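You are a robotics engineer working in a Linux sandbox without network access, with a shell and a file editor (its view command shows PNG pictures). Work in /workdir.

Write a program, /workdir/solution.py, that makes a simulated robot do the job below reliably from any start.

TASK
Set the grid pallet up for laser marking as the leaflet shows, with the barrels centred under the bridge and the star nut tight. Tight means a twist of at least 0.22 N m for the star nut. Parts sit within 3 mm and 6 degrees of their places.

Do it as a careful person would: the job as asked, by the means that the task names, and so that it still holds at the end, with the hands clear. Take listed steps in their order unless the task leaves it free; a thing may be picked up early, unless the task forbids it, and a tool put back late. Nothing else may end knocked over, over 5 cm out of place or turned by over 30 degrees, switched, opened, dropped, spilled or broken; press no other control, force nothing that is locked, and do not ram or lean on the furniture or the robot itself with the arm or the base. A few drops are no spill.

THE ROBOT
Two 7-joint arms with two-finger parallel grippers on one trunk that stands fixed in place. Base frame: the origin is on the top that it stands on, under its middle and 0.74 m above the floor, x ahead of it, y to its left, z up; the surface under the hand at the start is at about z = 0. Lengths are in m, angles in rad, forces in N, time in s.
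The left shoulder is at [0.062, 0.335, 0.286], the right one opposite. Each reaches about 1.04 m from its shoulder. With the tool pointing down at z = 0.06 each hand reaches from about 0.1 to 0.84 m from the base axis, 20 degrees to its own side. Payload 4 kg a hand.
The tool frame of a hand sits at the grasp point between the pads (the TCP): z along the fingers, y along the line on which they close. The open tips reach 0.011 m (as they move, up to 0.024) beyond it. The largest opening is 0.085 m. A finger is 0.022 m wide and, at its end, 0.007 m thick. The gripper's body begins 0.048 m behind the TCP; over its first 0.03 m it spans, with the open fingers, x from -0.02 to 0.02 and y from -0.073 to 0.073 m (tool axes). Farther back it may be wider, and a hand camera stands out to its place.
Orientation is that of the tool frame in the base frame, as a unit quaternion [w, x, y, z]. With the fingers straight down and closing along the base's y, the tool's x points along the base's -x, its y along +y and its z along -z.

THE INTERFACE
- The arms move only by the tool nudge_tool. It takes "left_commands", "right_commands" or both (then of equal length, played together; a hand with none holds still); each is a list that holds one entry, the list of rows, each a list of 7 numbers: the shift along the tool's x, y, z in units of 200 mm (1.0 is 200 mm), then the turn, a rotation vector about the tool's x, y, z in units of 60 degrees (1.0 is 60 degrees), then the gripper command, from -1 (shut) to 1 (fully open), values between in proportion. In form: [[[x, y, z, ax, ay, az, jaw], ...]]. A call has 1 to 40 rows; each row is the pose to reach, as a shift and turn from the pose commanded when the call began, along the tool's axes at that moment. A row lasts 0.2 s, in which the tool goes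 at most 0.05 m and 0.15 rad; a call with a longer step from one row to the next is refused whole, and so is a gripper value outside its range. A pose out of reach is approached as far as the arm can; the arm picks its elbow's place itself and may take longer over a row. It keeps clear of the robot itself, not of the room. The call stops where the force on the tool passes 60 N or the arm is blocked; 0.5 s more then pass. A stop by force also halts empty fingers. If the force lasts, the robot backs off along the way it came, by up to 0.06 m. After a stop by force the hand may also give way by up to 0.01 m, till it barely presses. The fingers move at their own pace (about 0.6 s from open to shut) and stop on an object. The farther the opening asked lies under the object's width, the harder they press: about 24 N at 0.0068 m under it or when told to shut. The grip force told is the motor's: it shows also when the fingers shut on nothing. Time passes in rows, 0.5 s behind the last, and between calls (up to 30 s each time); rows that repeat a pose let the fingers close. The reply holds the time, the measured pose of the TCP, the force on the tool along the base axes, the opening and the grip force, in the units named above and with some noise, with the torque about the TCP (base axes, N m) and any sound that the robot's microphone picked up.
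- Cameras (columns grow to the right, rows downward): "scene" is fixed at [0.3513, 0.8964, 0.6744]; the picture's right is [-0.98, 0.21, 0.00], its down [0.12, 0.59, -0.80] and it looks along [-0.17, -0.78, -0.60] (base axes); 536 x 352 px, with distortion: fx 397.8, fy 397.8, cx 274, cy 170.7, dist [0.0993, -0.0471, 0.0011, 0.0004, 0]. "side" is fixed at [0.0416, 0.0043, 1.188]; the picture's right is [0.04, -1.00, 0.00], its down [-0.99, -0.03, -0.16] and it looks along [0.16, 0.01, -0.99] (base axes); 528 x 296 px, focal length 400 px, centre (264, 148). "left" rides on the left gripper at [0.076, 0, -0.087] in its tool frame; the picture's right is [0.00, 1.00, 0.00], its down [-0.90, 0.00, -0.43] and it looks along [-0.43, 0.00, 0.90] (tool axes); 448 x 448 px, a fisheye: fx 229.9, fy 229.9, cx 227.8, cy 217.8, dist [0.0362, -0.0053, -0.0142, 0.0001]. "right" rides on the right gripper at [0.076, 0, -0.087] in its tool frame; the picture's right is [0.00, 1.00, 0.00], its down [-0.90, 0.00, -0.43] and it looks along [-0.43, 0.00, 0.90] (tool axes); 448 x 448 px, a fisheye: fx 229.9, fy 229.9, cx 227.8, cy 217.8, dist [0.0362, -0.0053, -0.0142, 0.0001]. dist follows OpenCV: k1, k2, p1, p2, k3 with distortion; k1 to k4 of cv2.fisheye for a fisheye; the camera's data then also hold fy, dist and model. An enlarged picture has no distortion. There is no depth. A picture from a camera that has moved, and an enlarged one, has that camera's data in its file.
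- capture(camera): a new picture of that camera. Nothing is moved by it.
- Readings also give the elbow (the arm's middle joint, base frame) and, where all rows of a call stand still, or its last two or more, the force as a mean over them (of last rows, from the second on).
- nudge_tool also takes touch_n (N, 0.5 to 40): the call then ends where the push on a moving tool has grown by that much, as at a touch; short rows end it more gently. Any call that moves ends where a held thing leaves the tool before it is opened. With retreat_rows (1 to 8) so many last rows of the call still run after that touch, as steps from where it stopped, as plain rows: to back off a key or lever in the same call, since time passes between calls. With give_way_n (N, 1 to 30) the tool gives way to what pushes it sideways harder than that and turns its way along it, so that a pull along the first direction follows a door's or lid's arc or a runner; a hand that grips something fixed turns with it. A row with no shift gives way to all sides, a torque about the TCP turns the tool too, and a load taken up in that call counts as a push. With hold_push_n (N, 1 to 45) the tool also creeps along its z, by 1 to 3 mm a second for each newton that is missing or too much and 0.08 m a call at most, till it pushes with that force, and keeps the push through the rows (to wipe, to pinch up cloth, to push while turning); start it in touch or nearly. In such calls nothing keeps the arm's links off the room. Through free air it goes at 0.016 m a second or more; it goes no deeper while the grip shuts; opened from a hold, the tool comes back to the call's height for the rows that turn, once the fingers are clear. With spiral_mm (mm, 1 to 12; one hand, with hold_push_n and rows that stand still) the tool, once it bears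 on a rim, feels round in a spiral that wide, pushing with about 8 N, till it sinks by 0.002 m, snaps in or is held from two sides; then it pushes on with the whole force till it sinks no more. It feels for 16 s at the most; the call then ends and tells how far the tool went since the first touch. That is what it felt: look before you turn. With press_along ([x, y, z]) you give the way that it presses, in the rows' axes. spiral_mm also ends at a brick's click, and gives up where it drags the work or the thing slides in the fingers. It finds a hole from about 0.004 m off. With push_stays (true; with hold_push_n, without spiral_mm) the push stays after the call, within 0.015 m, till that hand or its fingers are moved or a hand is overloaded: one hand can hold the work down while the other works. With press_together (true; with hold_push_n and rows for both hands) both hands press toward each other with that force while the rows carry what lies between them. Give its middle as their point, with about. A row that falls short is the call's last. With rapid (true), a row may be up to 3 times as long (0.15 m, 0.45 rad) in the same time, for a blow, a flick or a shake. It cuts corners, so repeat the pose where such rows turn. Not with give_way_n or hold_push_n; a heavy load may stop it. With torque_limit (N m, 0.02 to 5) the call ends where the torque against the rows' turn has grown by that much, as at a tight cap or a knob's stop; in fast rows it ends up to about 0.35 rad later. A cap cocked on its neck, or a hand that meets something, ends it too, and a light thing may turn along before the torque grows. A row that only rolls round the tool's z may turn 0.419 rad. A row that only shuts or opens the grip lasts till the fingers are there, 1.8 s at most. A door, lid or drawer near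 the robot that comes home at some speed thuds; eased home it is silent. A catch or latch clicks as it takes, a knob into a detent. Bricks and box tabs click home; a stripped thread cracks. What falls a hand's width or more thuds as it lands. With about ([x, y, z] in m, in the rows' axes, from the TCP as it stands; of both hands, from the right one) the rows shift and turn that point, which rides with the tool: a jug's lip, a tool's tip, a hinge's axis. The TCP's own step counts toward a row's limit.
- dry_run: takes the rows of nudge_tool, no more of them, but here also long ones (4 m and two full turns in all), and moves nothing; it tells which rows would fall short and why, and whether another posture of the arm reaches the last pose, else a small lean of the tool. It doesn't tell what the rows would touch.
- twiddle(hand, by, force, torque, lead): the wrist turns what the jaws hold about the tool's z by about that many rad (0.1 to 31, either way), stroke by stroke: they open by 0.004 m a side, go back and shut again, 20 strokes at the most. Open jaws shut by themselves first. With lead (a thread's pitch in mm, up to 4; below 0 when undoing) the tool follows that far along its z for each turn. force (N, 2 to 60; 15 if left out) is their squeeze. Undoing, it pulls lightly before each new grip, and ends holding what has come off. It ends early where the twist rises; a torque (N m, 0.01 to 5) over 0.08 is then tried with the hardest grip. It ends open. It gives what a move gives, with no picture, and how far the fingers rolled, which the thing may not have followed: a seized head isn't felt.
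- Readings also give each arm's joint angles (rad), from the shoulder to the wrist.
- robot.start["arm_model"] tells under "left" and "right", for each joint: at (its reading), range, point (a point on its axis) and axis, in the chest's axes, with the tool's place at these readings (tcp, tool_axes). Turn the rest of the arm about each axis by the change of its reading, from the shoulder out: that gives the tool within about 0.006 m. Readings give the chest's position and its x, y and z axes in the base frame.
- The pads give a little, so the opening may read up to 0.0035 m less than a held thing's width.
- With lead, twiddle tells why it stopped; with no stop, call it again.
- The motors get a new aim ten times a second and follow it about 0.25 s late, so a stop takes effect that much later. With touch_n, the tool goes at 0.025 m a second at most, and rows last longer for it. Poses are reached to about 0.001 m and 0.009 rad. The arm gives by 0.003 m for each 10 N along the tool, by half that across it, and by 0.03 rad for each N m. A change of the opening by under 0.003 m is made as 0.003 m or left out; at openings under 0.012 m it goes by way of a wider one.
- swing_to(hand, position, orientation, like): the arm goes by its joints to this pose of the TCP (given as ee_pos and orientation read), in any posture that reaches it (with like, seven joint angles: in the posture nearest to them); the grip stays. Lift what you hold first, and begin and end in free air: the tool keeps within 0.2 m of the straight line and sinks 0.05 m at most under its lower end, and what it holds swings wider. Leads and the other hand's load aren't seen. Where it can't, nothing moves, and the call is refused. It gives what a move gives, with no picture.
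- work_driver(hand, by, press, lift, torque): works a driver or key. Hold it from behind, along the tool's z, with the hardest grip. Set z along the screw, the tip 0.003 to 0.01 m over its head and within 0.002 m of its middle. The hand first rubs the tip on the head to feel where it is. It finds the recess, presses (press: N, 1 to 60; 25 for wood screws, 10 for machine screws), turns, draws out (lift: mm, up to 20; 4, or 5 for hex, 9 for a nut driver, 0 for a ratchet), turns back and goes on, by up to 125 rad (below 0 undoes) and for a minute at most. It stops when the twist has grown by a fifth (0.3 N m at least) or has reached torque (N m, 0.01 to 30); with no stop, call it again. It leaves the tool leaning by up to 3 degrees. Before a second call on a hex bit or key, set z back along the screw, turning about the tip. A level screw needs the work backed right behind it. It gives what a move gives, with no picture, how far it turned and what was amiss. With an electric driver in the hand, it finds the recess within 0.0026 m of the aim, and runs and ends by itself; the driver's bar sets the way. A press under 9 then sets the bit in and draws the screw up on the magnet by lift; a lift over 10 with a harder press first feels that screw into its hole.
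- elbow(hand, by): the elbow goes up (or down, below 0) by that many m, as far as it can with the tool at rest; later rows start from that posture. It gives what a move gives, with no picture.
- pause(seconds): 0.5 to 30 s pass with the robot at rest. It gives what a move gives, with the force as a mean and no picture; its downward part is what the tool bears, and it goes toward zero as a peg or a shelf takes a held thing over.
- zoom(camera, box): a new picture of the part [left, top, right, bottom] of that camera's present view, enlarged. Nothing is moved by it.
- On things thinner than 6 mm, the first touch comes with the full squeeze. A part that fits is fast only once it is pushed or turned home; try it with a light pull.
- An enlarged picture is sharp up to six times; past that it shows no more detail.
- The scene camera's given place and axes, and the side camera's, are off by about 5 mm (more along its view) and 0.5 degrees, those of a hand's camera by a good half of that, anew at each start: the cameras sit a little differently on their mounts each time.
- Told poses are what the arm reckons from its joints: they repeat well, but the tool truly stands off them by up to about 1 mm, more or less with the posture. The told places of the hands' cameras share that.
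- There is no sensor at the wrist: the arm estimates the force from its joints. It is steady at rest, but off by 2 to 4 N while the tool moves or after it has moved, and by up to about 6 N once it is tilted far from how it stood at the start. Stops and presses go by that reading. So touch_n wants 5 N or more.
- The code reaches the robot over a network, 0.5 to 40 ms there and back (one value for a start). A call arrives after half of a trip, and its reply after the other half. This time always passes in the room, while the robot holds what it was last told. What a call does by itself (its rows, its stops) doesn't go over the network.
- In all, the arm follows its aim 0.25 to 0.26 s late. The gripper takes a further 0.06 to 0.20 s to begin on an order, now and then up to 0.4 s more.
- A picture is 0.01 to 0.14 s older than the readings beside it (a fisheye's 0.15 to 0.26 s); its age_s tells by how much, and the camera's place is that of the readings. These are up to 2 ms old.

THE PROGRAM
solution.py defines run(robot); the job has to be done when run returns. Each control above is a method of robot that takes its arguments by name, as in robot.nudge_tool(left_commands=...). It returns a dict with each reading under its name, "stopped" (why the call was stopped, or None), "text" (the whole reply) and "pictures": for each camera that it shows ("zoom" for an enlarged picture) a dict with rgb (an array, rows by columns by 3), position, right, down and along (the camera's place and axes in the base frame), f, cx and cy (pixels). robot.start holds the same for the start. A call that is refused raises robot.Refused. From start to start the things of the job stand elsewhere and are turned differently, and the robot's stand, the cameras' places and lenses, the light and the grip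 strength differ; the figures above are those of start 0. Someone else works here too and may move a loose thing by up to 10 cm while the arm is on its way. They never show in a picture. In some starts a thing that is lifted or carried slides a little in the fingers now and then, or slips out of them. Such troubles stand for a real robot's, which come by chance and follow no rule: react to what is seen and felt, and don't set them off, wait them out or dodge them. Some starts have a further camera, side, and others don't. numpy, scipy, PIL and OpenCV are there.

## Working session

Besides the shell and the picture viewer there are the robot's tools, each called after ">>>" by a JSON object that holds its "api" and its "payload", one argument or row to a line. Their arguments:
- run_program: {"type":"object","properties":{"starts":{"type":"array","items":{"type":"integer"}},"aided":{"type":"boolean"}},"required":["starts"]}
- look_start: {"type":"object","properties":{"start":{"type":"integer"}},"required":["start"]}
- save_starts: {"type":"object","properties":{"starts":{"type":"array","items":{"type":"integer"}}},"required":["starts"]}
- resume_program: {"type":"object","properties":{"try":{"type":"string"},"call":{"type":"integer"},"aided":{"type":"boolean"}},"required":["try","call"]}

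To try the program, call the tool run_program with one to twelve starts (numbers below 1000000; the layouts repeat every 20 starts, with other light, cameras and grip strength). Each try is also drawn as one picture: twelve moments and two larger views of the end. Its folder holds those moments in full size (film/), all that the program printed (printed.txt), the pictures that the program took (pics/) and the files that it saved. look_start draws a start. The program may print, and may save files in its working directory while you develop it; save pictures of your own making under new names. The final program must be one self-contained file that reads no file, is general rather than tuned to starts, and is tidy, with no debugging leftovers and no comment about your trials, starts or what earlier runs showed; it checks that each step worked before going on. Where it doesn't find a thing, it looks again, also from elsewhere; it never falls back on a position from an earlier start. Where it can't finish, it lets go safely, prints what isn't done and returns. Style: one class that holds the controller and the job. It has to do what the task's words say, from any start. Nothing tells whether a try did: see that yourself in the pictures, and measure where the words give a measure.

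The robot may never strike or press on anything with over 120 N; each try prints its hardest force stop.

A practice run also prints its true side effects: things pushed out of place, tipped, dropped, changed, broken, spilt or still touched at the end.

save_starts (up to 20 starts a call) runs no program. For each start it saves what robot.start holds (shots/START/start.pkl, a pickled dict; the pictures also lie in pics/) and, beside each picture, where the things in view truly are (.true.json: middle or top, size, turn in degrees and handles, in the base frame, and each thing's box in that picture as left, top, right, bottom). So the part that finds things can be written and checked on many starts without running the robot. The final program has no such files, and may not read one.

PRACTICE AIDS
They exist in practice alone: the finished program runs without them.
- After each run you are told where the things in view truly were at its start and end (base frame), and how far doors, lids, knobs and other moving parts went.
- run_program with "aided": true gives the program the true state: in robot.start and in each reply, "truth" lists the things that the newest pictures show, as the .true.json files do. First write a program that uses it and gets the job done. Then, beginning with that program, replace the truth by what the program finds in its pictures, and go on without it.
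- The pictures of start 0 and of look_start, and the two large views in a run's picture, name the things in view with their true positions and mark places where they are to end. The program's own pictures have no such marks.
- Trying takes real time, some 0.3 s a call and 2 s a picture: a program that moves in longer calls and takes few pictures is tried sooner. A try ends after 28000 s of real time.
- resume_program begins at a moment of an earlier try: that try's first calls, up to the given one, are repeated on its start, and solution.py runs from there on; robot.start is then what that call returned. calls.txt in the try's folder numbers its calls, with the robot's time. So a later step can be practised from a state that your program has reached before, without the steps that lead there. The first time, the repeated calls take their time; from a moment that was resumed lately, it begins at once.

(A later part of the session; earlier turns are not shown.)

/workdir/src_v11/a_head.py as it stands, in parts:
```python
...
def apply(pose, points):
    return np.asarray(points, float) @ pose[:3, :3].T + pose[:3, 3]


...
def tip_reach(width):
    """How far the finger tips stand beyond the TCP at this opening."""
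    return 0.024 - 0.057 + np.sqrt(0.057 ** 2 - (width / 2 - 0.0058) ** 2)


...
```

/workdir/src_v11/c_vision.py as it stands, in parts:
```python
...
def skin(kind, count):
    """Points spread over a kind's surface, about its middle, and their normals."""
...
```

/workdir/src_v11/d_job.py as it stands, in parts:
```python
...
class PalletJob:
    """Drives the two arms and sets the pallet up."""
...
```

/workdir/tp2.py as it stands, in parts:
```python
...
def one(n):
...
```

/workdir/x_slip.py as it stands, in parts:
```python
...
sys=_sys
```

>>> {"api": "run_program", "payload": {
  "starts": [170,180,181,182,183,184,185,186,187,188],
  "aided": true
}}

```text
start 170: the program ran to its end; ended at 1616 s after 747 calls; force stops 0; side effects: none; picture: runs/046_start170/film.png
truly, at the start (base frame, m): locating pin middle [0.464, 0.339, 0.015], turned 174.0 degrees; locating pin middle [0.507, 0.491, 0.015], turned -166.0 degrees; locating pin middle [0.455, 0.292, 0.015], turned -143.0 degrees; locating pin middle [0.546, 0.37, 0.015], turned 121.0 degrees; sensor barrel middle [0.29, -0.247, 0.018], turned -90.0 degrees; sensor barrel middle [0.29, -0.299, 0.018], turned -90.0 degrees; plate nest middle [0.309, 0.33, 0.013], turned -104.0 degrees; vee block middle [0.339, 0.553, 0.014], turned 73.0 degrees; blank tag middle [0.293, -0.162, 0.016], turned -87.0 degrees; clamp bridge middle [0.15, -0.074, 0.01], turned -35.0 degrees; star nut middle [0.162, -0.282, 0.013], turned -32.0 degrees; leaflet middle [0.61, 0.037, 0.133], turned -86.0 degrees
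truly, at the end (base frame, m): locating pin middle [0.39, 0.12, 0.023], turned 140.0 degrees; locating pin middle [0.39, 0.0, 0.023], turned 108.0 degrees; sensor barrel middle [0.391, 0.09, 0.052], turned -90.0 degrees; sensor barrel middle [0.391, 0.03, 0.052], turned -90.0 degrees; plate nest middle [0.31, 0.12, 0.033], turned -90.0 degrees; vee block middle [0.391, 0.06, 0.034], turned -90.0 degrees; blank tag middle [0.31, 0.12, 0.044], turned 90.0 degrees; clamp bridge middle [0.389, 0.06, 0.061], turned -90.0 degrees; star nut middle [0.39, 0.06, 0.083], turned -129.0 degrees

start 180: the program ran to its end; ended at 1299 s after 625 calls; force stops 0; side effects: none; picture: runs/046_start180/film.png
truly, at the start (base frame, m): locating pin middle [0.221, 0.047, 0.015], turned -160.0 degrees; locating pin middle [0.436, 0.275, 0.015], turned 73.0 degrees; locating pin middle [0.163, 0.281, 0.015], turned 158.0 degrees; locating pin middle [0.208, 0.235, 0.015], turned 168.0 degrees; sensor barrel middle [0.29, -0.347, 0.018], turned -90.0 degrees; sensor barrel middle [0.29, -0.399, 0.018], turned -90.0 degrees; plate nest middle [0.236, 0.137, 0.013], turned -140.0 degrees; vee block middle [0.378, 0.402, 0.014], turned -146.0 degrees; blank tag middle [0.293, -0.259, 0.016], turned -87.0 degrees; clamp bridge middle [0.457, -0.39, 0.01], turned -16.0 degrees; star nut middle [0.146, -0.192, 0.013], turned 39.0 degrees; leaflet middle [0.608, -0.025, 0.133], turned -92.0 degrees
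truly, at the end (base frame, m): sensor barrel middle [0.39, -0.01, 0.052], turned -90.0 degrees; sensor barrel middle [0.39, -0.07, 0.052], turned 90.0 degrees; plate nest middle [0.311, 0.019, 0.033], turned -90.0 degrees; vee block middle [0.391, -0.04, 0.034], turned 90.0 degrees; blank tag middle [0.311, 0.019, 0.044], turned 90.0 degrees; clamp bridge middle [0.39, -0.041, 0.061], turned 90.0 degrees; star nut middle [0.39, -0.04, 0.083], turned -74.0 degrees

start 181: the program ran to its end; ended at 1161 s after 555 calls; force stops 0; side effects: none; picture: runs/046_start181/film.png
truly, at the start (base frame, m): locating pin middle [0.206, 0.264, 0.015], turned -1.0 degrees; locating pin middle [0.143, 0.051, 0.015], turned -96.0 degrees; locating pin middle [0.235, 0.11, 0.015], turned -45.0 degrees; locating pin middle [0.344, 0.23, 0.015], turned -105.0 degrees; sensor barrel middle [0.29, -0.347, 0.018], turned -90.0 degrees; sensor barrel middle [0.29, -0.399, 0.018], turned -90.0 degrees; plate nest middle [0.4, 0.477, 0.013], turned 84.0 degrees; vee block middle [0.478, 0.333, 0.014], turned 25.0 degrees; blank tag middle [0.29, -0.253, 0.016], turned -90.0 degrees; clamp bridge middle [0.21, -0.1, 0.01], turned -99.0 degrees; star nut middle [0.515, -0.38, 0.013], turned 163.0 degrees; leaflet middle [0.606, 0.023, 0.133], turned -84.0 degrees
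truly, at the end (base frame, m): locating pin middle [0.39, 0.02, 0.023], turned -16.0 degrees; locating pin middle [0.39, -0.1, 0.023], turned 81.0 degrees; sensor barrel middle [0.39, -0.011, 0.052], turned -90.0 degrees; sensor barrel middle [0.389, -0.071, 0.052], turned -90.0 degrees; plate nest middle [0.31, 0.02, 0.033], turned 90.0 degrees; vee block middle [0.39, -0.041, 0.034], turned -90.0 degrees; blank tag middle [0.309, 0.02, 0.044], turned -90.0 degrees; clamp bridge middle [0.391, -0.041, 0.061], turned -90.0 degrees; star nut middle [0.39, -0.04, 0.083], turned 167.0 degrees

start 182: the program ran to its end; ended at 1258 s after 567 calls; force stops 0; side effects: none; picture: runs/046_start182/film.png
truly, at the start (base frame, m): locating pin middle [0.259, 0.314, 0.015], turned 152.0 degrees; locating pin middle [0.158, 0.28, 0.015], turned -84.0 degrees; locating pin middle [0.1, 0.041, 0.015], turned 85.0 degrees; locating pin middle [0.423, 0.021, 0.015], turned -77.0 degrees; sensor barrel middle [0.24, -0.397, 0.018], turned -90.0 degrees; sensor barrel middle [0.24, -0.449, 0.018], turned -90.0 degrees; plate nest middle [0.354, 0.176, 0.013], turned -64.0 degrees; vee block middle [0.485, 0.318, 0.014], turned -168.0 degrees; blank tag middle [0.235, -0.313, 0.016], turned -91.0 degrees; clamp bridge middle [0.354, -0.513, 0.01], turned -48.0 degrees; star nut middle [0.257, -0.567, 0.013], turned 76.0 degrees; leaflet middle [0.562, -0.078, 0.133], turned -92.0 degrees
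truly, at the end (base frame, m): locating pin middle [0.26, -0.07, 0.023], turned -10.0 degrees; locating pin middle [0.26, 0.01, 0.023], turned -65.0 degrees; sensor barrel middle [0.34, -0.06, 0.052], turned -90.0 degrees; sensor barrel middle [0.34, -0.12, 0.052], turned -90.0 degrees; plate nest middle [0.261, -0.029, 0.033], turned 90.0 degrees; vee block middle [0.34, -0.09, 0.034], turned 90.0 degrees; blank tag middle [0.261, -0.029, 0.044], turned -90.0 degrees; clamp bridge middle [0.34, -0.09, 0.061], turned 90.0 degrees; star nut middle [0.34, -0.09, 0.083], turned -71.0 degrees

start 183: the program ran to its end; ended at 1140 s after 537 calls; force stops 0; side effects: none; picture: runs/046_start183/film.png
truly, at the start (base frame, m): locating pin middle [0.383, 0.249, 0.015], turned -160.0 degrees; locating pin middle [0.119, 0.452, 0.015], turned -119.0 degrees; locating pin middle [0.307, 0.509, 0.015], turned -27.0 degrees; locating pin middle [0.259, 0.319, 0.015], turned 68.0 degrees; sensor barrel middle [0.24, -0.297, 0.018], turned -90.0 degrees; sensor barrel middle [0.24, -0.349, 0.018], turned -90.0 degrees; plate nest middle [0.501, 0.417, 0.013], turned 51.0 degrees; vee block middle [0.009, 0.179, 0.014], turned 130.0 degrees; blank tag middle [0.243, -0.203, 0.016], turned -93.0 degrees; clamp bridge middle [0.463, -0.279, 0.01], turned -66.0 degrees; star nut middle [0.397, -0.184, 0.013], turned -143.0 degrees; leaflet middle [0.547, 0.018, 0.133], turned -87.0 degrees
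truly, at the end (base frame, m): locating pin middle [0.34, -0.05, 0.023], turned -148.0 degrees; locating pin middle [0.34, 0.07, 0.023], turned 146.0 degrees; sensor barrel middle [0.34, 0.041, 0.052], turned -90.0 degrees; sensor barrel middle [0.34, -0.019, 0.052], turned -90.0 degrees; plate nest middle [0.26, 0.07, 0.033], turned -90.0 degrees; vee block middle [0.341, 0.011, 0.034], turned -90.0 degrees; blank tag middle [0.26, 0.07, 0.044], turned -90.0 degrees; clamp bridge middle [0.341, 0.01, 0.061], turned -90.0 degrees; star nut middle [0.34, 0.01, 0.083], turned 47.0 degrees

start 184: the program ran to its end; ended at 1671 s after 825 calls; force stops 0; side effects: none; picture: runs/046_start184/film.png
truly, at the start (base frame, m): locating pin middle [0.273, 0.055, 0.015], turned -17.0 degrees; locating pin middle [0.421, 0.149, 0.015], turned 48.0 degrees; locating pin middle [0.421, 0.111, 0.015], turned -90.0 degrees; locating pin middle [0.202, 0.06, 0.015], turned 31.0 degrees; sensor barrel middle [0.29, -0.447, 0.018], turned -90.0 degrees; sensor barrel middle [0.29, -0.499, 0.018], turned -90.0 degrees; plate nest middle [0.371, 0.287, 0.013], turned -167.0 degrees; vee block middle [0.068, 0.188, 0.014], turned 15.0 degrees; blank tag middle [0.286, -0.359, 0.016], turned -89.0 degrees; clamp bridge middle [0.488, -0.356, 0.01], turned 19.0 degrees; star nut middle [0.077, -0.133, 0.013], turned -111.0 degrees; leaflet middle [0.563, -0.011, 0.133], turned -89.0 degrees
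truly, at the end (base frame, m): locating pin middle [0.31, -0.12, 0.023], turned 59.0 degrees; locating pin middle [0.39, -0.08, 0.023], turned 92.0 degrees; sensor barrel middle [0.39, -0.11, 0.052], turned -90.0 degrees; sensor barrel middle [0.39, -0.17, 0.052], turned 90.0 degrees; plate nest middle [0.31, -0.08, 0.033], turned 91.0 degrees; vee block middle [0.39, -0.14, 0.034], turned 90.0 degrees; blank tag middle [0.31, -0.08, 0.044], turned -90.0 degrees; clamp bridge middle [0.391, -0.14, 0.061], turned -90.0 degrees; star nut middle [0.39, -0.14, 0.083], turned 171.0 degrees

start 185: the program ran to its end; ended at 1328 s after 573 calls; force stops 0; side effects: none; picture: runs/046_start185/film.png
truly, at the start (base frame, m): locating pin middle [0.159, 0.211, 0.015], turned 159.0 degrees; locating pin middle [0.423, 0.171, 0.015], turned -138.0 degrees; locating pin middle [0.208, 0.379, 0.015], turned -129.0 degrees; locating pin middle [0.161, 0.122, 0.015], turned -19.0 degrees; sensor barrel middle [0.29, -0.347, 0.018], turned -90.0 degrees; sensor barrel middle [0.29, -0.399, 0.018], turned -90.0 degrees; plate nest middle [0.331, 0.253, 0.013], turned -106.0 degrees; vee block middle [0.47, 0.288, 0.014], turned -56.0 degrees; blank tag middle [0.289, -0.261, 0.016], turned -88.0 degrees; clamp bridge middle [0.192, -0.469, 0.01], turned -40.0 degrees; star nut middle [0.418, -0.25, 0.013], turned 52.0 degrees; leaflet middle [0.62, -0.057, 0.133], turned -91.0 degrees
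truly, at the end (base frame, m): locating pin middle [0.31, -0.02, 0.023], turned 148.0 degrees; locating pin middle [0.39, -0.1, 0.023], turned -149.0 degrees; locating pin middle [0.31, 0.06, 0.023], turned -142.0 degrees; locating pin middle [0.39, 0.02, 0.023], turned 80.0 degrees; sensor barrel middle [0.29, -0.347, 0.018], turned -90.0 degrees; sensor barrel middle [0.29, -0.399, 0.018], turned -90.0 degrees; plate nest middle [0.331, 0.253, 0.013], turned -106.0 degrees; vee block middle [0.393, 0.102, 0.04], turned 163.0 degrees; blank tag middle [0.289, -0.261, 0.016], turned -88.0 degrees; clamp bridge middle [0.192, -0.469, 0.01], turned -40.0 degrees; star nut middle [0.418, -0.25, 0.013], turned 52.0 degrees
Not done: the vee block could not be put in its place. Still to be set up: vee block, plate nest, blank tag, sensor barrel, sensor barrel, clamp bridge, star nut.

start 186: the program ran to its end; ended at 1970 s after 913 calls; force stops 0; side effects: none; picture: runs/046_start186/film.png
truly, at the start (base frame, m): locating pin middle [0.091, 0.254, 0.015], turned 105.0 degrees; locating pin middle [0.186, 0.164, 0.015], turned -37.0 degrees; locating pin middle [0.343, 0.235, 0.015], turned 97.0 degrees; locating pin middle [0.263, 0.138, 0.015], turned -44.0 degrees; sensor barrel middle [0.29, -0.297, 0.018], turned -90.0 degrees; sensor barrel middle [0.29, -0.349, 0.018], turned -90.0 degrees; plate nest middle [0.2, 0.501, 0.013], turned -142.0 degrees; vee block middle [0.445, 0.262, 0.014], turned -120.0 degrees; blank tag middle [0.29, -0.203, 0.016], turned -90.0 degrees; clamp bridge middle [0.457, -0.204, 0.01], turned 76.0 degrees; star nut middle [0.389, -0.38, 0.013], turned -62.0 degrees; leaflet middle [0.614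, 0.02, 0.133], turned -90.0 degrees
truly, at the end (base frame, m): sensor barrel middle [0.39, 0.039, 0.052], turned -91.0 degrees; sensor barrel middle [0.391, -0.021, 0.052], turned 89.0 degrees; plate nest middle [0.31, 0.07, 0.033], turned -90.0 degrees; vee block middle [0.39, 0.009, 0.034], turned 89.0 degrees; blank tag middle [0.31, 0.07, 0.044], turned 90.0 degrees; clamp bridge middle [0.39, 0.009, 0.061], turned -90.0 degrees; star nut middle [0.39, 0.01, 0.083], turned -72.0 degrees

start 187: the program ran to its end; ended at 947 s after 420 calls; force stops 0; side effects: none; picture: runs/046_start187/film.png
truly, at the start (base frame, m): locating pin middle [0.309, 0.173, 0.015], turned 19.0 degrees; locating pin middle [0.137, 0.354, 0.015], turned 156.0 degrees; locating pin middle [0.334, 0.264, 0.015], turned 72.0 degrees; locating pin middle [0.259, 0.153, 0.015], turned -112.0 degrees; sensor barrel middle [0.29, -0.347, 0.018], turned -90.0 degrees; sensor barrel middle [0.29, -0.399, 0.018], turned -90.0 degrees; plate nest middle [0.39, 0.321, 0.013], turned 88.0 degrees; vee block middle [0.555, 0.308, 0.014], turned -80.0 degrees; blank tag middle [0.29, -0.253, 0.016], turned -90.0 degrees; clamp bridge middle [0.454, -0.431, 0.01], turned -13.0 degrees; star nut middle [0.179, -0.264, 0.013], turned 17.0 degrees; leaflet middle [0.583, -0.064, 0.133], turned -102.0 degrees
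truly, at the end (base frame, m): locating pin middle [0.39, 0.02, 0.023], turned 121.0 degrees; locating pin middle [0.31, 0.06, 0.023], turned -81.0 degrees; locating pin middle [0.31, -0.02, 0.023], turned 104.0 degrees; sensor barrel middle [0.39, -0.011, 0.052], turned -90.0 degrees; sensor barrel middle [0.39, -0.071, 0.052], turned -90.0 degrees; plate nest middle [0.31, 0.019, 0.033], turned 90.0 degrees; vee block middle [0.39, -0.041, 0.034], turned 90.0 degrees; blank tag middle [0.311, 0.02, 0.044], turned -90.0 degrees; clamp bridge middle [0.39, -0.04, 0.061], turned 90.0 degrees; star nut middle [0.39, -0.04, 0.083], turned -149.0 degrees

start 188: the program ran to its end; ended at 1556 s after 734 calls; force stops 0; side effects: none; picture: runs/046_start188/film.png
truly, at the start (base frame, m): locating pin middle [0.404, 0.279, 0.015], turned 91.0 degrees; locating pin middle [0.2, 0.188, 0.015], turned -125.0 degrees; locating pin middle [0.377, 0.33, 0.015], turned 127.0 degrees; locating pin middle [0.233, 0.055, 0.015], turned 163.0 degrees; sensor barrel middle [0.29, -0.247, 0.018], turned -90.0 degrees; sensor barrel middle [0.29, -0.299, 0.018], turned -90.0 degrees; plate nest middle [0.457, 0.421, 0.013], turned 122.0 degrees; vee block middle [0.596, 0.422, 0.014], turned 70.0 degrees; blank tag middle [0.29, -0.153, 0.016], turned -90.0 degrees; clamp bridge middle [0.232, -0.03, 0.01], turned 130.0 degrees; star nut middle [0.107, -0.218, 0.013], turned 82.0 degrees; leaflet middle [0.597, 0.021, 0.133], turned -92.0 degrees
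truly, at the end (base frame, m): locating pin middle [0.31, 0.08, 0.023], turned -11.0 degrees; locating pin middle [0.31, 0.16, 0.023], turned -8.0 degrees; locating pin middle [0.39, 0.12, 0.023], turned 55.0 degrees; sensor barrel middle [0.39, 0.09, 0.052], turned -90.0 degrees; sensor barrel middle [0.39, 0.03, 0.052], turned -90.0 degrees; plate nest middle [0.31, 0.121, 0.033], turned -90.0 degrees; vee block middle [0.39, 0.06, 0.034], turned 90.0 degrees; blank tag middle [0.31, 0.121, 0.044], turned -90.0 degrees; clamp bridge middle [0.39, 0.06, 0.061], turned -90.0 degrees; star nut middle [0.39, 0.06, 0.083], turned -15.0 degrees
```

```bash
cd /workdir && python3 sm.py 046 | cut -c1-1100; grep -nE "INJECT|DRAG|NOPLAN|plan vee|locate" runs/046_start185/log.txt | head -30 | cut -c1-220
```

```text
046_start170 put 12 elb 0.31 t 1615.7 UNWIND:Tru@81 INJECT:pin@223 SLIP:pin@223 LOST:pin@224 loc.36 INJECT:blo@338 SLIP:blo@338 LOST:blo@353 loc.58 NOPLAN:blo@383 DRAG:blo@418 LOST:blo@418 loc.43 DET@469 DRAG:blo@501 LOST:blo@501 loc.44 DET@552 INJECT:tag@755 SLIP:tag@755 LOST:tag@771 loc.95 DET@798 INJECT:bri@974 SLIP:bri@974 LOST:bri@975 loc.29 loc.78 LOST:bar@1103 loc.64 DET@1201 SPIRAL@1303 DET@1328 
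046_start180 put 12 elb 0.27 t 1298.7 INJECT:tag@349 SLIP:tag@349 LOST:tag@364 loc.94 DET@392 SPIRAL@453 INJECT:bar@500 SLIP:bar@500 LOST:bar@501 loc.63 INJECT:bri@685 SLIP:bri@685 LOST:bri@687 loc.67 INJECT:nut@801 SLIP:nut@801 LOST:nut@802 loc.00 LOST:tag@883 loc.94 loc.72 DET@1003 
046_start181 put 11 elb 0.32 t 1161.4 INJECT:pin@159 SLIP:pin@159 LOST:pin@161 loc.19 loc.29 loc.56 DET@266 INJECT:pin@403 SLIP:pin@403 LOST:pin@429 loc.66 SPIRAL@493 INJECT:nes@569 SLIP:nes@569 LOST:nes@571 loc.73 INJECT:tag@665 SLIP:tag@665 LOST:tag@681 loc.95 DET@722 
046_start182 put 11 elb 0.43 t 1258.2 INJECT:pin@135 SLIP:pin@135 LOST:pin@160 loc.59 STOP@254 TRAVEL:False@256 SLIP:pin@256 LOST:pin@257 loc.69 INJECT:pin@400 SLIP:pin@400 LOST:pin@426 loc.24 loc.43 loc.28 loc.11 loc.21 DET@561 INJECT:nes@705 SLIP:nes@705 LOST:nes@707 loc.67 DET@745 SPIRAL@866 
046_start183 put 11 elb 0.41 t 1139.9 STOP@198 TRAVEL:False@203 SLIP:pin@203 LOST:pin@220 loc.30 loc.20 loc.13 loc.63 LOST:nut@665 loc.88 INJECT:nut@727 SLIP:nut@727 LOST:nut@728 loc.00 loc.76 DET@847 
046_start184 put 12 elb 0.32 t 1671.1 INJECT:pin@123 SLIP:pin@123 LOST:pin@125 loc.68 DET@171 INJECT:pin@350 SLIP:pin@350 LOST:pin@351 loc.67 DET@401 LOST:nes@547 loc.74 INJECT:tag@647 SLIP:tag@647 LOST:tag@663 loc.94 DET@702 INJECT:bar@819 SLIP:bar@819 LOST:bar@820 loc.22 loc.13 loc.69 loc.71 INJECT:bri@1022 SLIP:bri@1022 LOST:bri@1037 loc.87 LOST:bar@1112 loc.34 loc.69 DET@1163 
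046_start185 put 4 elb 0.37 t 1328.4 INJECT:blo@271 SLIP:blo@271 LOST:blo@295 loc.63 DET@335 LOST:blo@371 loc.62 DET@410 LOST:blo@447 loc.63 DET@488 LOST:blo@523 loc.71 DET@574 LOST:blo@605 loc.70 DET@656 LOST:blo@681 loc.63 DET@723 LOST:blo@758 loc.62 DET@795 LOST:blo@833 loc.64 DET@872 LOST:blo@912 loc.63 DET@950 LOST:blo@984 loc.63 DET@1021 LOST:blo@1057 loc.62 DET@1095 LOST:blo@1130 loc.62 DET@1167 LOST:blo@1202 loc.62 DET@1240 LOST:blo@1273 loc.60 Not done: the vee block could not be put in its place. Still to be set up: vee block, plate nest, blank tag, sensor barrel, sensor barrel, clamp bridge, star nut.
046_start186 put 11 elb 0.42 t 1970.4 INJECT:pin@198 SLIP:pin@198 LOST:pin@214 loc.53 DET@253 STOP@318 TRAVEL:False@320 SLIP:pin@320 LOST:pin@321 loc.73 STOP@420 TRAVEL:False@426 SLIP:pin@426 LOST:pin@449 loc.28 loc.58 DET@521 STOP@560 TRAVEL:False@565 SLIP:pin@565 LOST:pin@566 loc.66 DET@596 SPIRAL@659 INJECT:nes@742 SLIP:nes@742 LOST:nes@758 loc.69 DET@801 INJECT:tag@908 SLIP:tag@908 LOST:tag@924 loc.92 DET@951 INJECT:bar@1052 SLIP:bar@1052 LOST:bar@1075 loc.75 INJECT:bar@1216 SLIP:bar@1216 LOST:bar@1232 loc.29 loc.33 loc.06 loc.38 loc.25 loc.04 loc.26 loc.16 loc.00 loc.69 DET@1568 
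046_start187 put 11 elb 0 t 946.9 UNWIND:Tru@244 INJECT:nes@332 SLIP:nes@332 LOST:nes@333 loc.72 INJECT:bar@461 SLIP:bar@461 LOST:bar@462 loc.67 
046_start188 put 11 elb 0.38 t 1556.3 INJECT:pin@131 SLIP:pin@131 LOST:pin@133 loc.64 DET@172 STOP@276 TRAVEL:False@280 SLIP:pin@280 LOST:pin@298 loc.51 DET@325 INJECT:blo@525 SLIP:blo@525 LOST:blo@526 loc.61 INJECT:tag@680 SLIP:tag@680 LOST:tag@682 loc.91 INJECT:bri@878 SLIP:bri@878 LOST:bri@879 loc.37 DET@952 UNWIND:Tru@1003 TRAVEL:False@1004 DET@1004 UNWIND:Tru@1017 UNWIND:Tru@1041 UNWIND:Tru@1048 TRAVEL:False@1049 DET@1049 INJECT:nut@1205 SLIP:nut@1205 LOST:nut@1206 loc.81 DET@1286 
120: 241.9   plan vee block FINAL cost 1.1 left lean -0.00>-0.00 w 40 open 60 grip [ 0.   0.  29.2] q7 -2.2 0.7 cpu 0.2
125: 253.2   plan vee block FINAL cost 0.8 left lean -0.00>0.00 w 40 open 60 grip [-0.   0.  29.2] q7 -2.3 0.7 cpu 0.1
133: 271.2 INJECT vee block row 28 of 33
158: 335.3    locate#56  block at [380.8  64.8  40. ] share 0.63 [380.9  65.1  39.6] yaw -14.8 tilt 91.4| true [381.  65.  40.] yaw 165.0 tilt 90
173: 335.3   plan vee block DETOUR [129.9 147.9] cost 3.7 right lean -0.60>0.97 w 20 open 40 grip [-10.1  19.9  10. ] q7 2.3 0.2 cpu 0.3
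178: 362.7   plan vee block DETOUR [129.9 147.9] cost 3.3 right lean -0.60>0.97 w 20 open 40 grip [-10.1  19.9  10. ] q7 2.3 0.2 cpu 0.2
193: 410.3    locate#71  block at [383.5  71.3  34. ] share 0.62 [382.5  68.3  39.8] yaw -16.5 tilt 90.0| true [383.  69.  40.] yaw 164.0 tilt 90
207: 410.3   plan vee block DETOUR [110.1 128.1] cost 3.8 right lean -0.60>0.97 w 20 open 40 grip [10.1 19.9 10. ] q7 -2.4 0.2 cpu 0.3
212: 438.8   plan vee block DETOUR [110.1 128.1] cost 3.3 right lean -0.60>0.97 w 20 open 40 grip [10.1 19.9 10. ] q7 -2.5 0.2 cpu 0.2
227: 488.2    locate#86  block at [384.   69.8  40. ] share 0.63 [383.5  71.3  39.6] yaw -15.4 tilt 91.8| true [383.  71.  40.] yaw 165.0 tilt 90
241: 488.2   plan vee block DETOUR [129.9 147.9] cost 3.7 right lean -0.60>0.97 w 20 open 40 grip [-10.1  19.9  10. ] q7 2.3 0.2 cpu 0.4
246: 515.7   plan vee block DETOUR [129.9 147.9] cost 3.3 right lean -0.60>0.97 w 20 open 40 grip [-10.1  19.9  10. ] q7 2.3 0.2 cpu 0.2
264: 574.2    locate#101  block at [383.4  77.6  34. ] share 0.71 [383.8  73.7  39.3] yaw -16.8 tilt 89.3| true [384.  74.  40.] yaw 163.0 tilt 90
278: 574.2   plan vee block DETOUR [110.1 128.1] cost 3.6 right lean -0.60>0.97 w 20 open 40 grip [10.1 19.9 10. ] q7 -2.4 0.2 cpu 0.3
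283: 596.3   plan vee block DETOUR [110.1 128.1] cost 3.3 right lean -0.60>0.97 w 20 open 40 grip [10.1 19.9 10. ] q7 -2.4 0.2 cpu 0.2
302: 656.9    locate#116  block at [385.6  79.1  34. ] share 0.70 [384.4  75.7  39.4] yaw -14.9 tilt 88.5| true [385.  76.  40.] yaw 165.0 tilt 90
316: 656.9   plan vee block DETOUR [129.9 147.9] cost 3.4 right lean -0.60>0.97 w 20 open 40 grip [-10.1  19.9  10. ] q7 2.2 0.2 cpu 0.2
320: 671.9   plan vee block DETOUR [129.9 147.9] cost 3.3 right lean -0.60>0.97 w 20 open 40 grip [-10.1  19.9  10. ] q7 2.2 0.2 cpu 0.3
338: 723.7    locate#131  block at [386.9  78.7  40. ] share 0.63 [386.6  79.6  39.6] yaw -16.3 tilt 92.0| true [386.  80.  40.] yaw 164.0 tilt 90
352: 723.7   plan vee block DETOUR [110.1 128.1] cost 3.8 right lean -0.60>0.97 w 20 open 40 grip [10.1 19.9 10. ] q7 -2.4 0.2 cpu 0.3
358: 750.0   plan vee block DETOUR [110.1 128.1] cost 3.3 right lean -0.60>0.97 w 20 open 40 grip [10.1 19.9 10. ] q7 -2.4 0.2 cpu 0.2
376: 795.8    locate#146  block at [386.1  81.   40. ] share 0.62 [386.7  81.8  39.8] yaw -14.7 tilt 90.5| true [387.  82.  40.] yaw 166.0 tilt 90
390: 795.8   plan vee block DETOUR [129.9 147.9] cost 3.7 right lean -0.60>0.97 w 20 open 40 grip [-10.1  19.9  10. ] q7 2.2 0.2 cpu 0.3
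396: 823.3   plan vee block DETOUR [129.9 147.9] cost 3.3 right lean -0.60>0.97 w 20 open 40 grip [-10.1  19.9  10. ] q7 2.2 0.2 cpu 0.3
415: 872.9    locate#161  block at [388.7  84.5  40. ] share 0.64 [388.   85.4  39.5] yaw -15.9 tilt 91.6| true [388.  85.  40.] yaw 164.0 tilt 90
429: 872.9   plan vee block DETOUR [110.1 128.1] cost 3.8 right lean -0.60>0.97 w 20 open 40 grip [10.1 19.9 10. ] q7 -2.4 0.2 cpu 0.3
435: 903.0   plan vee block DETOUR [110.1 128.1] cost 3.3 right lean -0.60>0.97 w 20 open 40 grip [10.1 19.9 10. ] q7 -2.4 0.2 cpu 0.2
454: 950.6    locate#176  block at [389.   86.7  40. ] share 0.63 [388.5  87.3  39.6] yaw -14.5 tilt 92.2| true [388.  87.  40.] yaw 166.0 tilt 90
468: 950.6   plan vee block DETOUR [129.9 147.9] cost 3.7 right lean -0.60>0.97 w 20 open 40 grip [-10.1  19.9  10. ] q7 2.2 0.2 cpu 0.3
474: 976.2   plan vee block DETOUR [129.9 147.9] cost 3.3 right lean -0.60>0.97 w 20 open 40 grip [-10.1  19.9  10. ] q7 2.2 0.2 cpu 0.1
```

View /workdir/runs/046_start185/film.png

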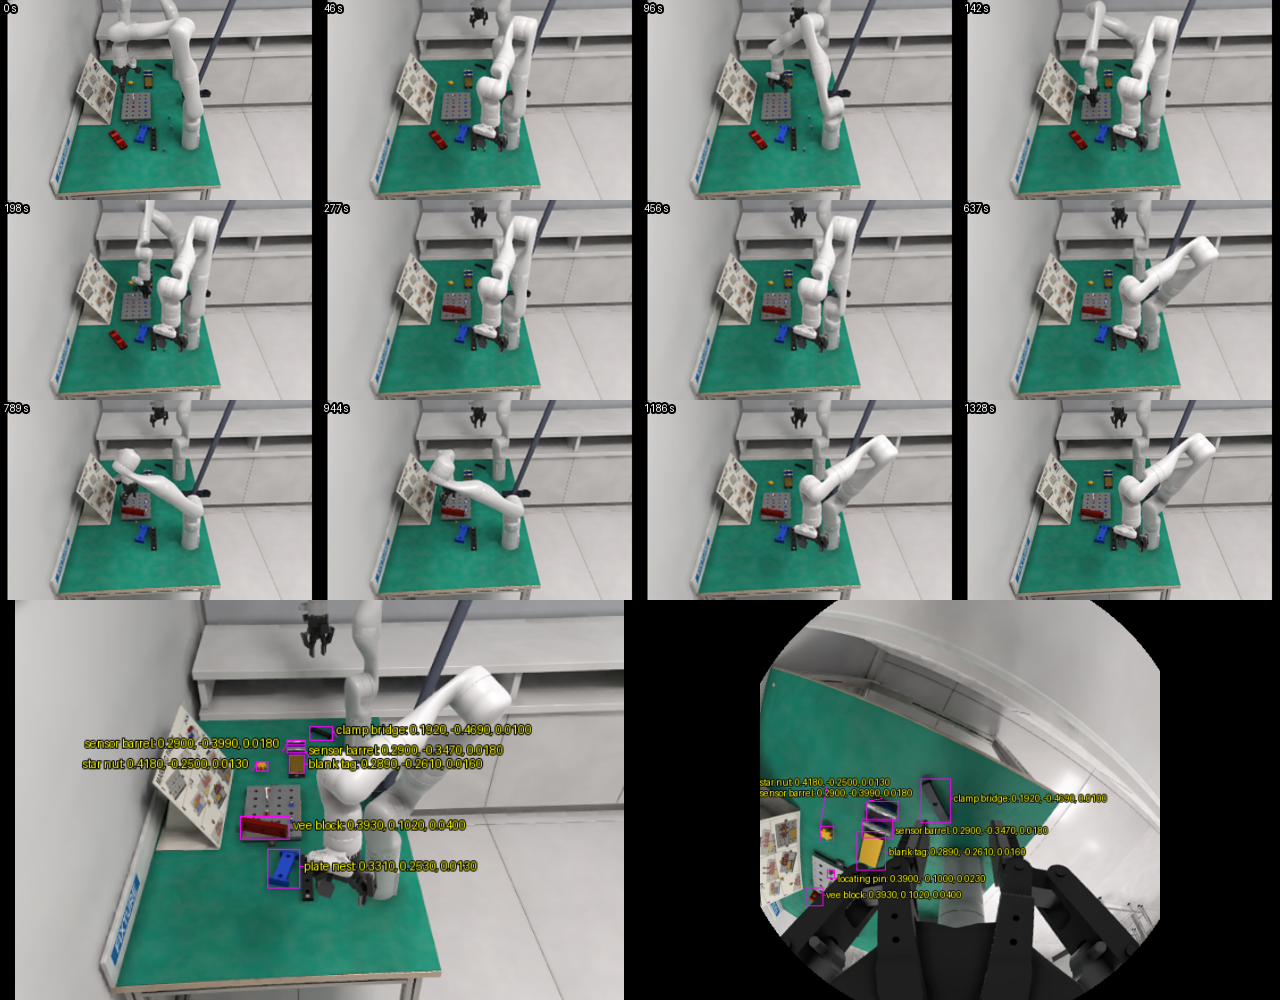

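```bash
cd /workdir && sed -n 170,222p runs/046_start185/log.txt | cut -c1-230
```

```text
 335.3    fit#68  block x3 share 0.29 step [-4.7 -2.   3.7  9.1  0.2 12. ] [376.1  64.8  37.7] yaw -14.8 tilt 179.5| true [381.  65.  40.] yaw 165.0 tilt 90
 335.3    sought bl[380  64  40]T2 ne[334 252  13] ta[ 288 -263   15] nu[ 418
 335.3 REVIEW
 335.3   plan vee block DETOUR [129.9 147.9] cost 3.7 right lean -0.60>0.97 w 20 open 40 grip [-10.1  19.9  10. ] q7 2.3 0.2 cpu 0.3
 355.1    Q left [-1.091, 0.003, 0.014] model -1.10 0.00
 361.7    Q right [1.047, 0.707, -0.386] model 1.30 0.66
 362.7    fit#69  block  share 0.80 step [ 0.6  0.3 -0.  -0.  -0.   6.3] [381.5  65.3  40. ] yaw -14.5 tilt 90.0| true [381.  65.  40.] yaw 165.0 tilt 90
 362.7    fit#70  block  share 0.80 step [-0. -0. -0.  0. -0.  0.] [381.5  65.3  40. ] yaw -14.5 tilt 90.0| true [381.  65.  40.] yaw 165.0 tilt 90
 362.7   plan vee block DETOUR [129.9 147.9] cost 3.3 right lean -0.60>0.97 w 20 open 40 grip [-10.1  19.9  10. ] q7 2.3 0.2 cpu 0.2
 364.7    settle [ 0.2 -0.1 -0.5  3.8 -4.2 -2.3]
 364.7    nudge {'touch_n': 8} ->  [372.7  72.3  59.7] F [0.8, 0.6, 0.3] w 40.5 
 367.6    lower left -0.2
 368.9    jaws 0.0 -> 27.5 N 28.9
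 370.1    jaws 40.0 -> 39.6 N 0.0
 371.2 LOST vee block at [381.5  65.3  40. ]
 377.8    Q right [-1.379, 0.017, -0.281] model -1.10 0.01
 384.7    Q left [0.115, 0.627, -0.974] model 0.76 0.42
 389.9    Q left [0.379, 0.534, -0.452] model 0.69 0.49
 395.0    Q left [0.628, 0.414, 0.017] model 0.62 0.41
 396.0 SEEK#1 vee block truth [([383, 69, 40], 164.0, 90)]
 398.1    Q left [0.627, 0.475, 0.028] model 0.61 0.47
 403.7    Q left [0.396, 0.588, -0.412] model 0.68 0.54
 409.3    Q left [0.124, 0.684, -0.935] model 0.74 0.48
 410.3    locate#71  block at [383.5  71.3  34. ] share 0.62 [382.5  68.3  39.8] yaw -16.5 tilt 90.0| true [383.  69.  40.] yaw 164.0 tilt 90
 410.3    fit#72  block  share 0.18 step [ 0.1 -0.  -0.  -0.2  0.1  0.9] [375.3  71.   35.5] yaw -16.5 tilt 0.3| true [383.  69.  40.] yaw 164.0 tilt 90
 410.3    fit#73  block  share 0.29 step [-0.1  0.   0.   0.8 -0.5  0.1] [375.   71.   35.5] yaw -16.6 tilt 0.3| true [383.  69.  40.] yaw 164.0 tilt 90
 410.3    fit#74  block  share 0.07 step [ 0.3 -0.1  0.   0.1  0.5 -2.1] [375.4  70.9  35.5] yaw -16.7 tilt 0.3| true [383.  69.  40.] yaw 164.0 tilt 90
 410.3    fit#75  block x3 share 0.18 step [ -8.3  -0.3   1.5   3.6  -2.9 -18.3] [375.1  71.   35.5] yaw -16.6 tilt 0.3| true [383.  69.  40.] yaw 164.0 tilt 90
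 410.3    fit#76  block  share 0.27 step [-0.6  0.1 -0.   0.6  0.3  0.4] [381.1  66.3  35.3] yaw -16.5 tilt 179.9| true [383.  69.  40.] yaw 164.0 tilt 90
 410.3    fit#77  block  share 0.26 step [ 0.1 -0.  -0.   0.3 -0.2 -0.2] [381.7  66.2  35.3] yaw -16.5 tilt 179.9| true [383.  69.  40.] yaw 164.0 tilt 90
 410.3    fit#78  block  share 0.33 step [ 0.7  2.2  0.4 -0.3  1.7 -2.6] [382.3  68.4  35.7] yaw -16.6 tilt 179.9| true [383.  69.  40.] yaw 164.0 tilt 90
 410.3    fit#79  block x3 share 0.29 step [ -1.8  -5.1   1.3  -1.4  -1.4 -17.1] [381.6  66.2  35.3] yaw -16.5 tilt 179.9| true [383.  69.  40.] yaw 164.0 tilt 90
 410.3    fit#80  block  share 0.72 step [ -0.2  -0.6  -0.5 -14.    4.   -0.6] [382.2  67.6  39.4] yaw -16.6 tilt 88.8| true [383.  69.  40.] yaw 164.0 tilt 90
 410.3    fit#81  block  share 0.45 step [-0.6  0.5 -0.2  6.  -6.4 -0.9] [381.8  68.8  39.6] yaw -16.6 tilt 90.1| true [383.  69.  40.] yaw 164.0 tilt 90
 410.3    fit#82  block  share 0.69 step [ 0.6  0.3 -0.6 17.3 -3.3  2.1] [383.1  68.6  39.3] yaw -16.4 tilt 90.6| true [383.  69.  40.] yaw 164.0 tilt 90
 410.3    fit#83  block x3 share 0.62 step [ -1.    0.9  -0.2  -5.8   3.  -17.7] [382.4  68.2  39.8] yaw -16.5 tilt 89.6| true [383.  69.  40.] yaw 164.0 tilt 90
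 410.3    sought bl[382  68  39]T2 ne[334 252  13] ta[ 288 -263   15] nu[ 418
 410.3   plan vee block DETOUR [110.1 128.1] cost 3.8 right lean -0.60>0.97 w 20 open 40 grip [10.1 19.9 10. ] q7 -2.4 0.2 cpu 0.3
 430.3    Q left [-1.126, 0.005, -0.019] model -1.10 0.01
 437.8    Q right [0.176, 1.239, -1.161] model 0.58 0.96
 438.8    fit#84  block  share 0.83 step [-0.4 -0.5 -0.1 -0.  -0.1  6. ] [382.   67.8  39.9] yaw -16.2 tilt 90.0| true [383.  69.  40.] yaw 164.0 tilt 90
 438.8    fit#85  block  share 0.83 step [ 0.  -0.  -0.1  0.  -0.1  0.1] [382.   67.8  39.9] yaw -16.2 tilt 90.0| true [383.  69.  40.] yaw 164.0 tilt 90
 438.8   plan vee block DETOUR [110.1 128.1] cost 3.3 right lean -0.60>0.97 w 20 open 40 grip [10.1 19.9 10. ] q7 -2.5 0.2 cpu 0.2
 441.6    settle [ 0.4 -0.2 -0.2  0.9  0.5  7.3]
 441.6    nudge {'touch_n': 8} ->  [393.1  69.2  59.8] F [0.1, -0.9, -2.1] w 39.6 
 444.5    lower left -0.0
 445.6    jaws 0.0 -> 27.5 N 28.6
 446.7    jaws 40.0 -> 39.6 N 0.0
 447.8 LOST vee block at [382.   67.8  39.9]
 455.6    Q right [-1.37, 0.005, -0.269] model -1.10 -0.00
 462.5    Q left [0.106, 0.63, -0.977] model 0.75 0.42
 467.7    Q left [0.375, 0.538, -0.452] model 0.68 0.49
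 472.9    Q left [0.621, 0.412, 0.014] model 0.62 0.41
```

```bash
cd /workdir && cat tp.py; cat tp2.py | head -30
```

```text
# offline planner test on the saved layouts: python3 tp.py [layouts]
import pickle,glob,time,sys,json
exec(''.join(open('src/%s.py'%f).read() for f in('a_head','b_parts','c_vision','d_job')))
np.set_printoptions(precision=1,suppress=True,linewidth=200)
KS={k.name:k for k,_ in KIT}
def world(n):
    st=pickle.load(open('shots/%d/start.pkl'%n,'rb')); j=PalletJob(SimpleNamespace(start=st)); T=[]
    for f in glob.glob('shots/%d/pics/*.true.json'%n):
        d=json.load(open(f)); d=d['things'] if isinstance(d,dict) else d
        for t in d:
            if not any(u['name']==t['name'] and np.linalg.norm(np.subtract(u['centre'],t['centre']))<.005 for u in T): T.append(t)
    b=max([t for t in T if t['name']=='sensor barrel'],key=lambda t:t['centre'][1])
    pal=shift(b['centre'][0]+.08,b['centre'][1]+.347); j.pallet={h:pal for h in HANDS}; x,y=pal[:2,3]; j.centre=x-.04,y
    j.tall.append((shift(x+.375,y,.5),(.02,1,.5),0.)); j.low=boxes_of(PALLET,pal)+boxes_of(TRAY,shift(x-.08,y-.313)@turn('z',np.pi/2))
    for t in T:
        if t['name']=='leaflet':
            L=shift(*t['centre'][:2])@turn('z',np.radians((t['yaw']+45)%90-45))@shift(-.0965); j.tall.append((L@turn('y',.5)@shift(z=.15),(0,.21,.15),.003))
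        if t['name'] in KS:
            k=KS[t['name']]; j.things.append(loose_part(k,shift(*t['centre'][:2],k.stand)@turn('z',np.radians(t['yaw']))@k.rests[0]))
    j.by_tint=np.array([(-.06,.06,.02),(-.06,-.02,.02),(.02,.02,.02),(.02,-.1,.02)])
    return j,j.steps(),T
def play(j,step,thing,n=6):
    out=''
    for step.tries in range(1,n+1):
        t=time.process_time(); p=j.next_move(thing,step); t=time.process_time()-t
        if p is None: return out+" NOPLAN"
        out+=' %s%s:%.1f'%('' if p.step else 'D',p.hand[0],p.cost)+(' l%.2f>%.2f'%(lean_of(p.pick),lean_of(p.goal@p.grip)) if abs(lean_of(p.pick))>.01 else '')+('(%ds)'%t if t>2 else '')
        vars(thing).update(vars(loose_part(thing.kind,p.goal)))
        if p.step: thing.placed=True; break
    else: out+=" LOOP"
    return out
def one(n):
    j,steps,T=world(n); out='%2d'%n
    for s in steps:
        l=[t for t in j.things if t.kind is s.kind and not t.placed]
        out+=' |'+s.kind.name.split()[-1][:2]+(play(j,s,l[0]) if l else ' ?')
    return out
if __name__=='__main__':
    from multiprocessing import Pool
    for r in Pool(2).imap(one,[int(a) for a in sys.argv[1:]] or range(20)): print(r)
exec(open('tp.py').read().split("if __name__")[0])
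def one(n):
    rng=np.random.default_rng(n); j,steps,T=world(n%20)
    cases=[(i,r) for i,s in enumerate(steps) for r in range(1,len(s.kind.rests))]+[(6,0),(7,0),(8,0),(8,0)]
    i,r=cases[n%len(cases)]
    for s in steps[:i]:
        l=[t for t in j.things if t.kind is s.kind and not t.placed]
        if l: vars(l[0]).update(vars(loose_part(s.kind,j.pallet['left']@s.place))); l[0].placed=True
    s=steps[i]; k=s.kind; l=[t for t in j.things if t.kind is k and not t.placed]
    j.things=[t for t in j.things if not l or t is not l[0]]
    B=packed(j.on_bench()+j.tall); pts=skin(k,300)[0]+k.middle
    for _ in range(2000):
        xy=rng.uniform((-.2,-.22),(.14,.22)); on=abs(xy[0])<.085 and abs(xy[1])<.12
        P=j.pallet['left']@shift(*xy,TOP*on)@turn('z',rng.uniform(0,7))@k.rests[r]
        if box_distance(apply(P,pts),B).min()>-.0002: break
    thing=loose_part(k,P); j.things.append(thing); out='%3d %s rest %d %s'%(n,k.name[-6:],r,np.int32(xy*1e3))
    try: return out+play(j,s,thing)
    except RuntimeError as e: return out+' '+str(e)
from multiprocessing import Pool
for r in Pool(2).imap(one,range(int(sys.argv[1]),int(sys.argv[2]))): print(r)
```

```bash
cd /workdir && nproc && cat > tp10.py <<'E'
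src=open('tp2.py').read().split("from multiprocessing")[0]
exec(src)
def span(k,grip,width):
    p=apply(np.linalg.inv(grip),skin(k,4000)[0]+k.middle); b=p[(np.abs(p[:,0])<.011)&(p[:,2]<tip_reach(width))]
    return np.abs(b[:,1]).max(initial=0)*2-width
nm=PalletJob.next_move
BAD=[]
def next_move(s,t,st):
    p=nm(s,t,st)
    if p is not None and abs(span(t.kind,p.grip,p.width))>.003: BAD.append('BAD%+.0f'%(span(t.kind,p.grip,p.width)*1e3))
    return p
PalletJob.next_move=next_move
def two(n):
    BAD.clear(); r=one(n); return r+' '+' '.join(BAD)
from multiprocessing import Pool
for r in Pool(2).imap(two,range(int(sys.argv[1]),int(sys.argv[2]))): print(r,flush=True)
E
time python3 tp10.py 0 132 > o1.txt; grep -c . o1.txt; grep -E "BAD|NOPLAN|LOOP" o1.txt
```

```text
2
132
  5  block rest 2 [  30 -193] Dl:3.6 l-0.60>0.97 Dl:6.6 l0.60>-0.97 l:1.0 BAD+16
  8 e nest rest 2 [-88 214] Dr:3.6 l-0.60>0.97 Dr:1.2(11s) Dr:5.7 l-0.79>0.78 r:0.7 BAD+21
  9 e nest rest 3 [-198  145] Dr:3.4 l-0.60>0.97 Dr:1.2(10s) Dr:5.8 l-0.79>0.78 r:0.7 BAD+21
 13 bridge rest 2 [ 94 156] Dr:4.9 l-0.60>0.97 Dr:5.4 l0.60>-0.97 r:0.7 BAD+18
 26  block rest 2 [-118   50] Dr:4.6 l0.60>-0.97 Dr:1.6(13s) Dr:6.7 l0.60>-0.97 r:1.1 BAD+16
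 29 e nest rest 2 [-182    2] Dl:3.8 l-0.60>0.97 Dl:7.7 l0.70>-0.87 l:1.3 BAD+21
 30 e nest rest 3 [60 48] Dr:4.6 l-0.70>0.87 Dr:1.1(11s) Dr:6.6 l0.60>-0.97 r:0.6 BAD+21
 47  block rest 2 [ 52 111] Dr:3.8 l-0.60>0.97 Dr:6.7 l0.60>-0.97 r:1.1 BAD+16
 50 e nest rest 2 [-177   24] Dr:3.5 l-0.60>0.97 Dr:1.1(10s) Dr:6.6 l0.60>-0.97 r:0.6 BAD+21
 51 e nest rest 3 [-124  125] Dr:5.0 l0.60>-0.97 Dl:1.0(13s) Dl:6.4 l0.60>-0.97 l:0.8 BAD+21
 64 ng pin rest 1 [120  10] NOPLAN 
 68  block rest 2 [ 12 209] Dr:3.7 l-0.60>0.97 Dr:6.7 l0.60>-0.97 r:1.0 BAD+16
 70 e nest rest 1 [-70  98] Dr:1.2(11s) Dr:5.7 l-0.79>0.78 r:0.7 BAD+21
 72 e nest rest 3 [  84 -217] Dr:3.2 l-0.60>0.97 Dr:7.3 l-0.70>0.87 r:0.7 BAD+21
 89  block rest 2 [-193   17] Dr:3.8 l-0.60>0.97 Dr:6.7 l0.60>-0.97 r:1.1 BAD+16
 92 e nest rest 2 [-185 -153] Dl:4.1 l-0.60>0.97 Dl:1.2(9s) Dl:5.7 l-0.79>0.78 l:0.7 BAD+21
 93 e nest rest 3 [-188  210] Dr:4.2 l-0.60>0.97 Dr:1.2(10s) Dr:5.8 l-0.79>0.78 r:0.8 BAD+21
110  block rest 2 [ -29 -114] Dr:3.6 l-0.60>0.97 Dr:6.6 l0.60>-0.97 r:1.0 BAD+16
114 e nest rest 3 [-162 -149] Dl:3.1 l-0.60>0.97 Dl:1.2(9s) Dl:5.7 l-0.79>0.78 l:0.7 BAD+21
131  block rest 2 [19 44] Dl:3.8 l-0.60>0.97 Dl:6.8 l0.60>-0.97 l:1.0 BAD+16
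real	6m47.653s
user	13m25.661s
sys	0m1.269s
```

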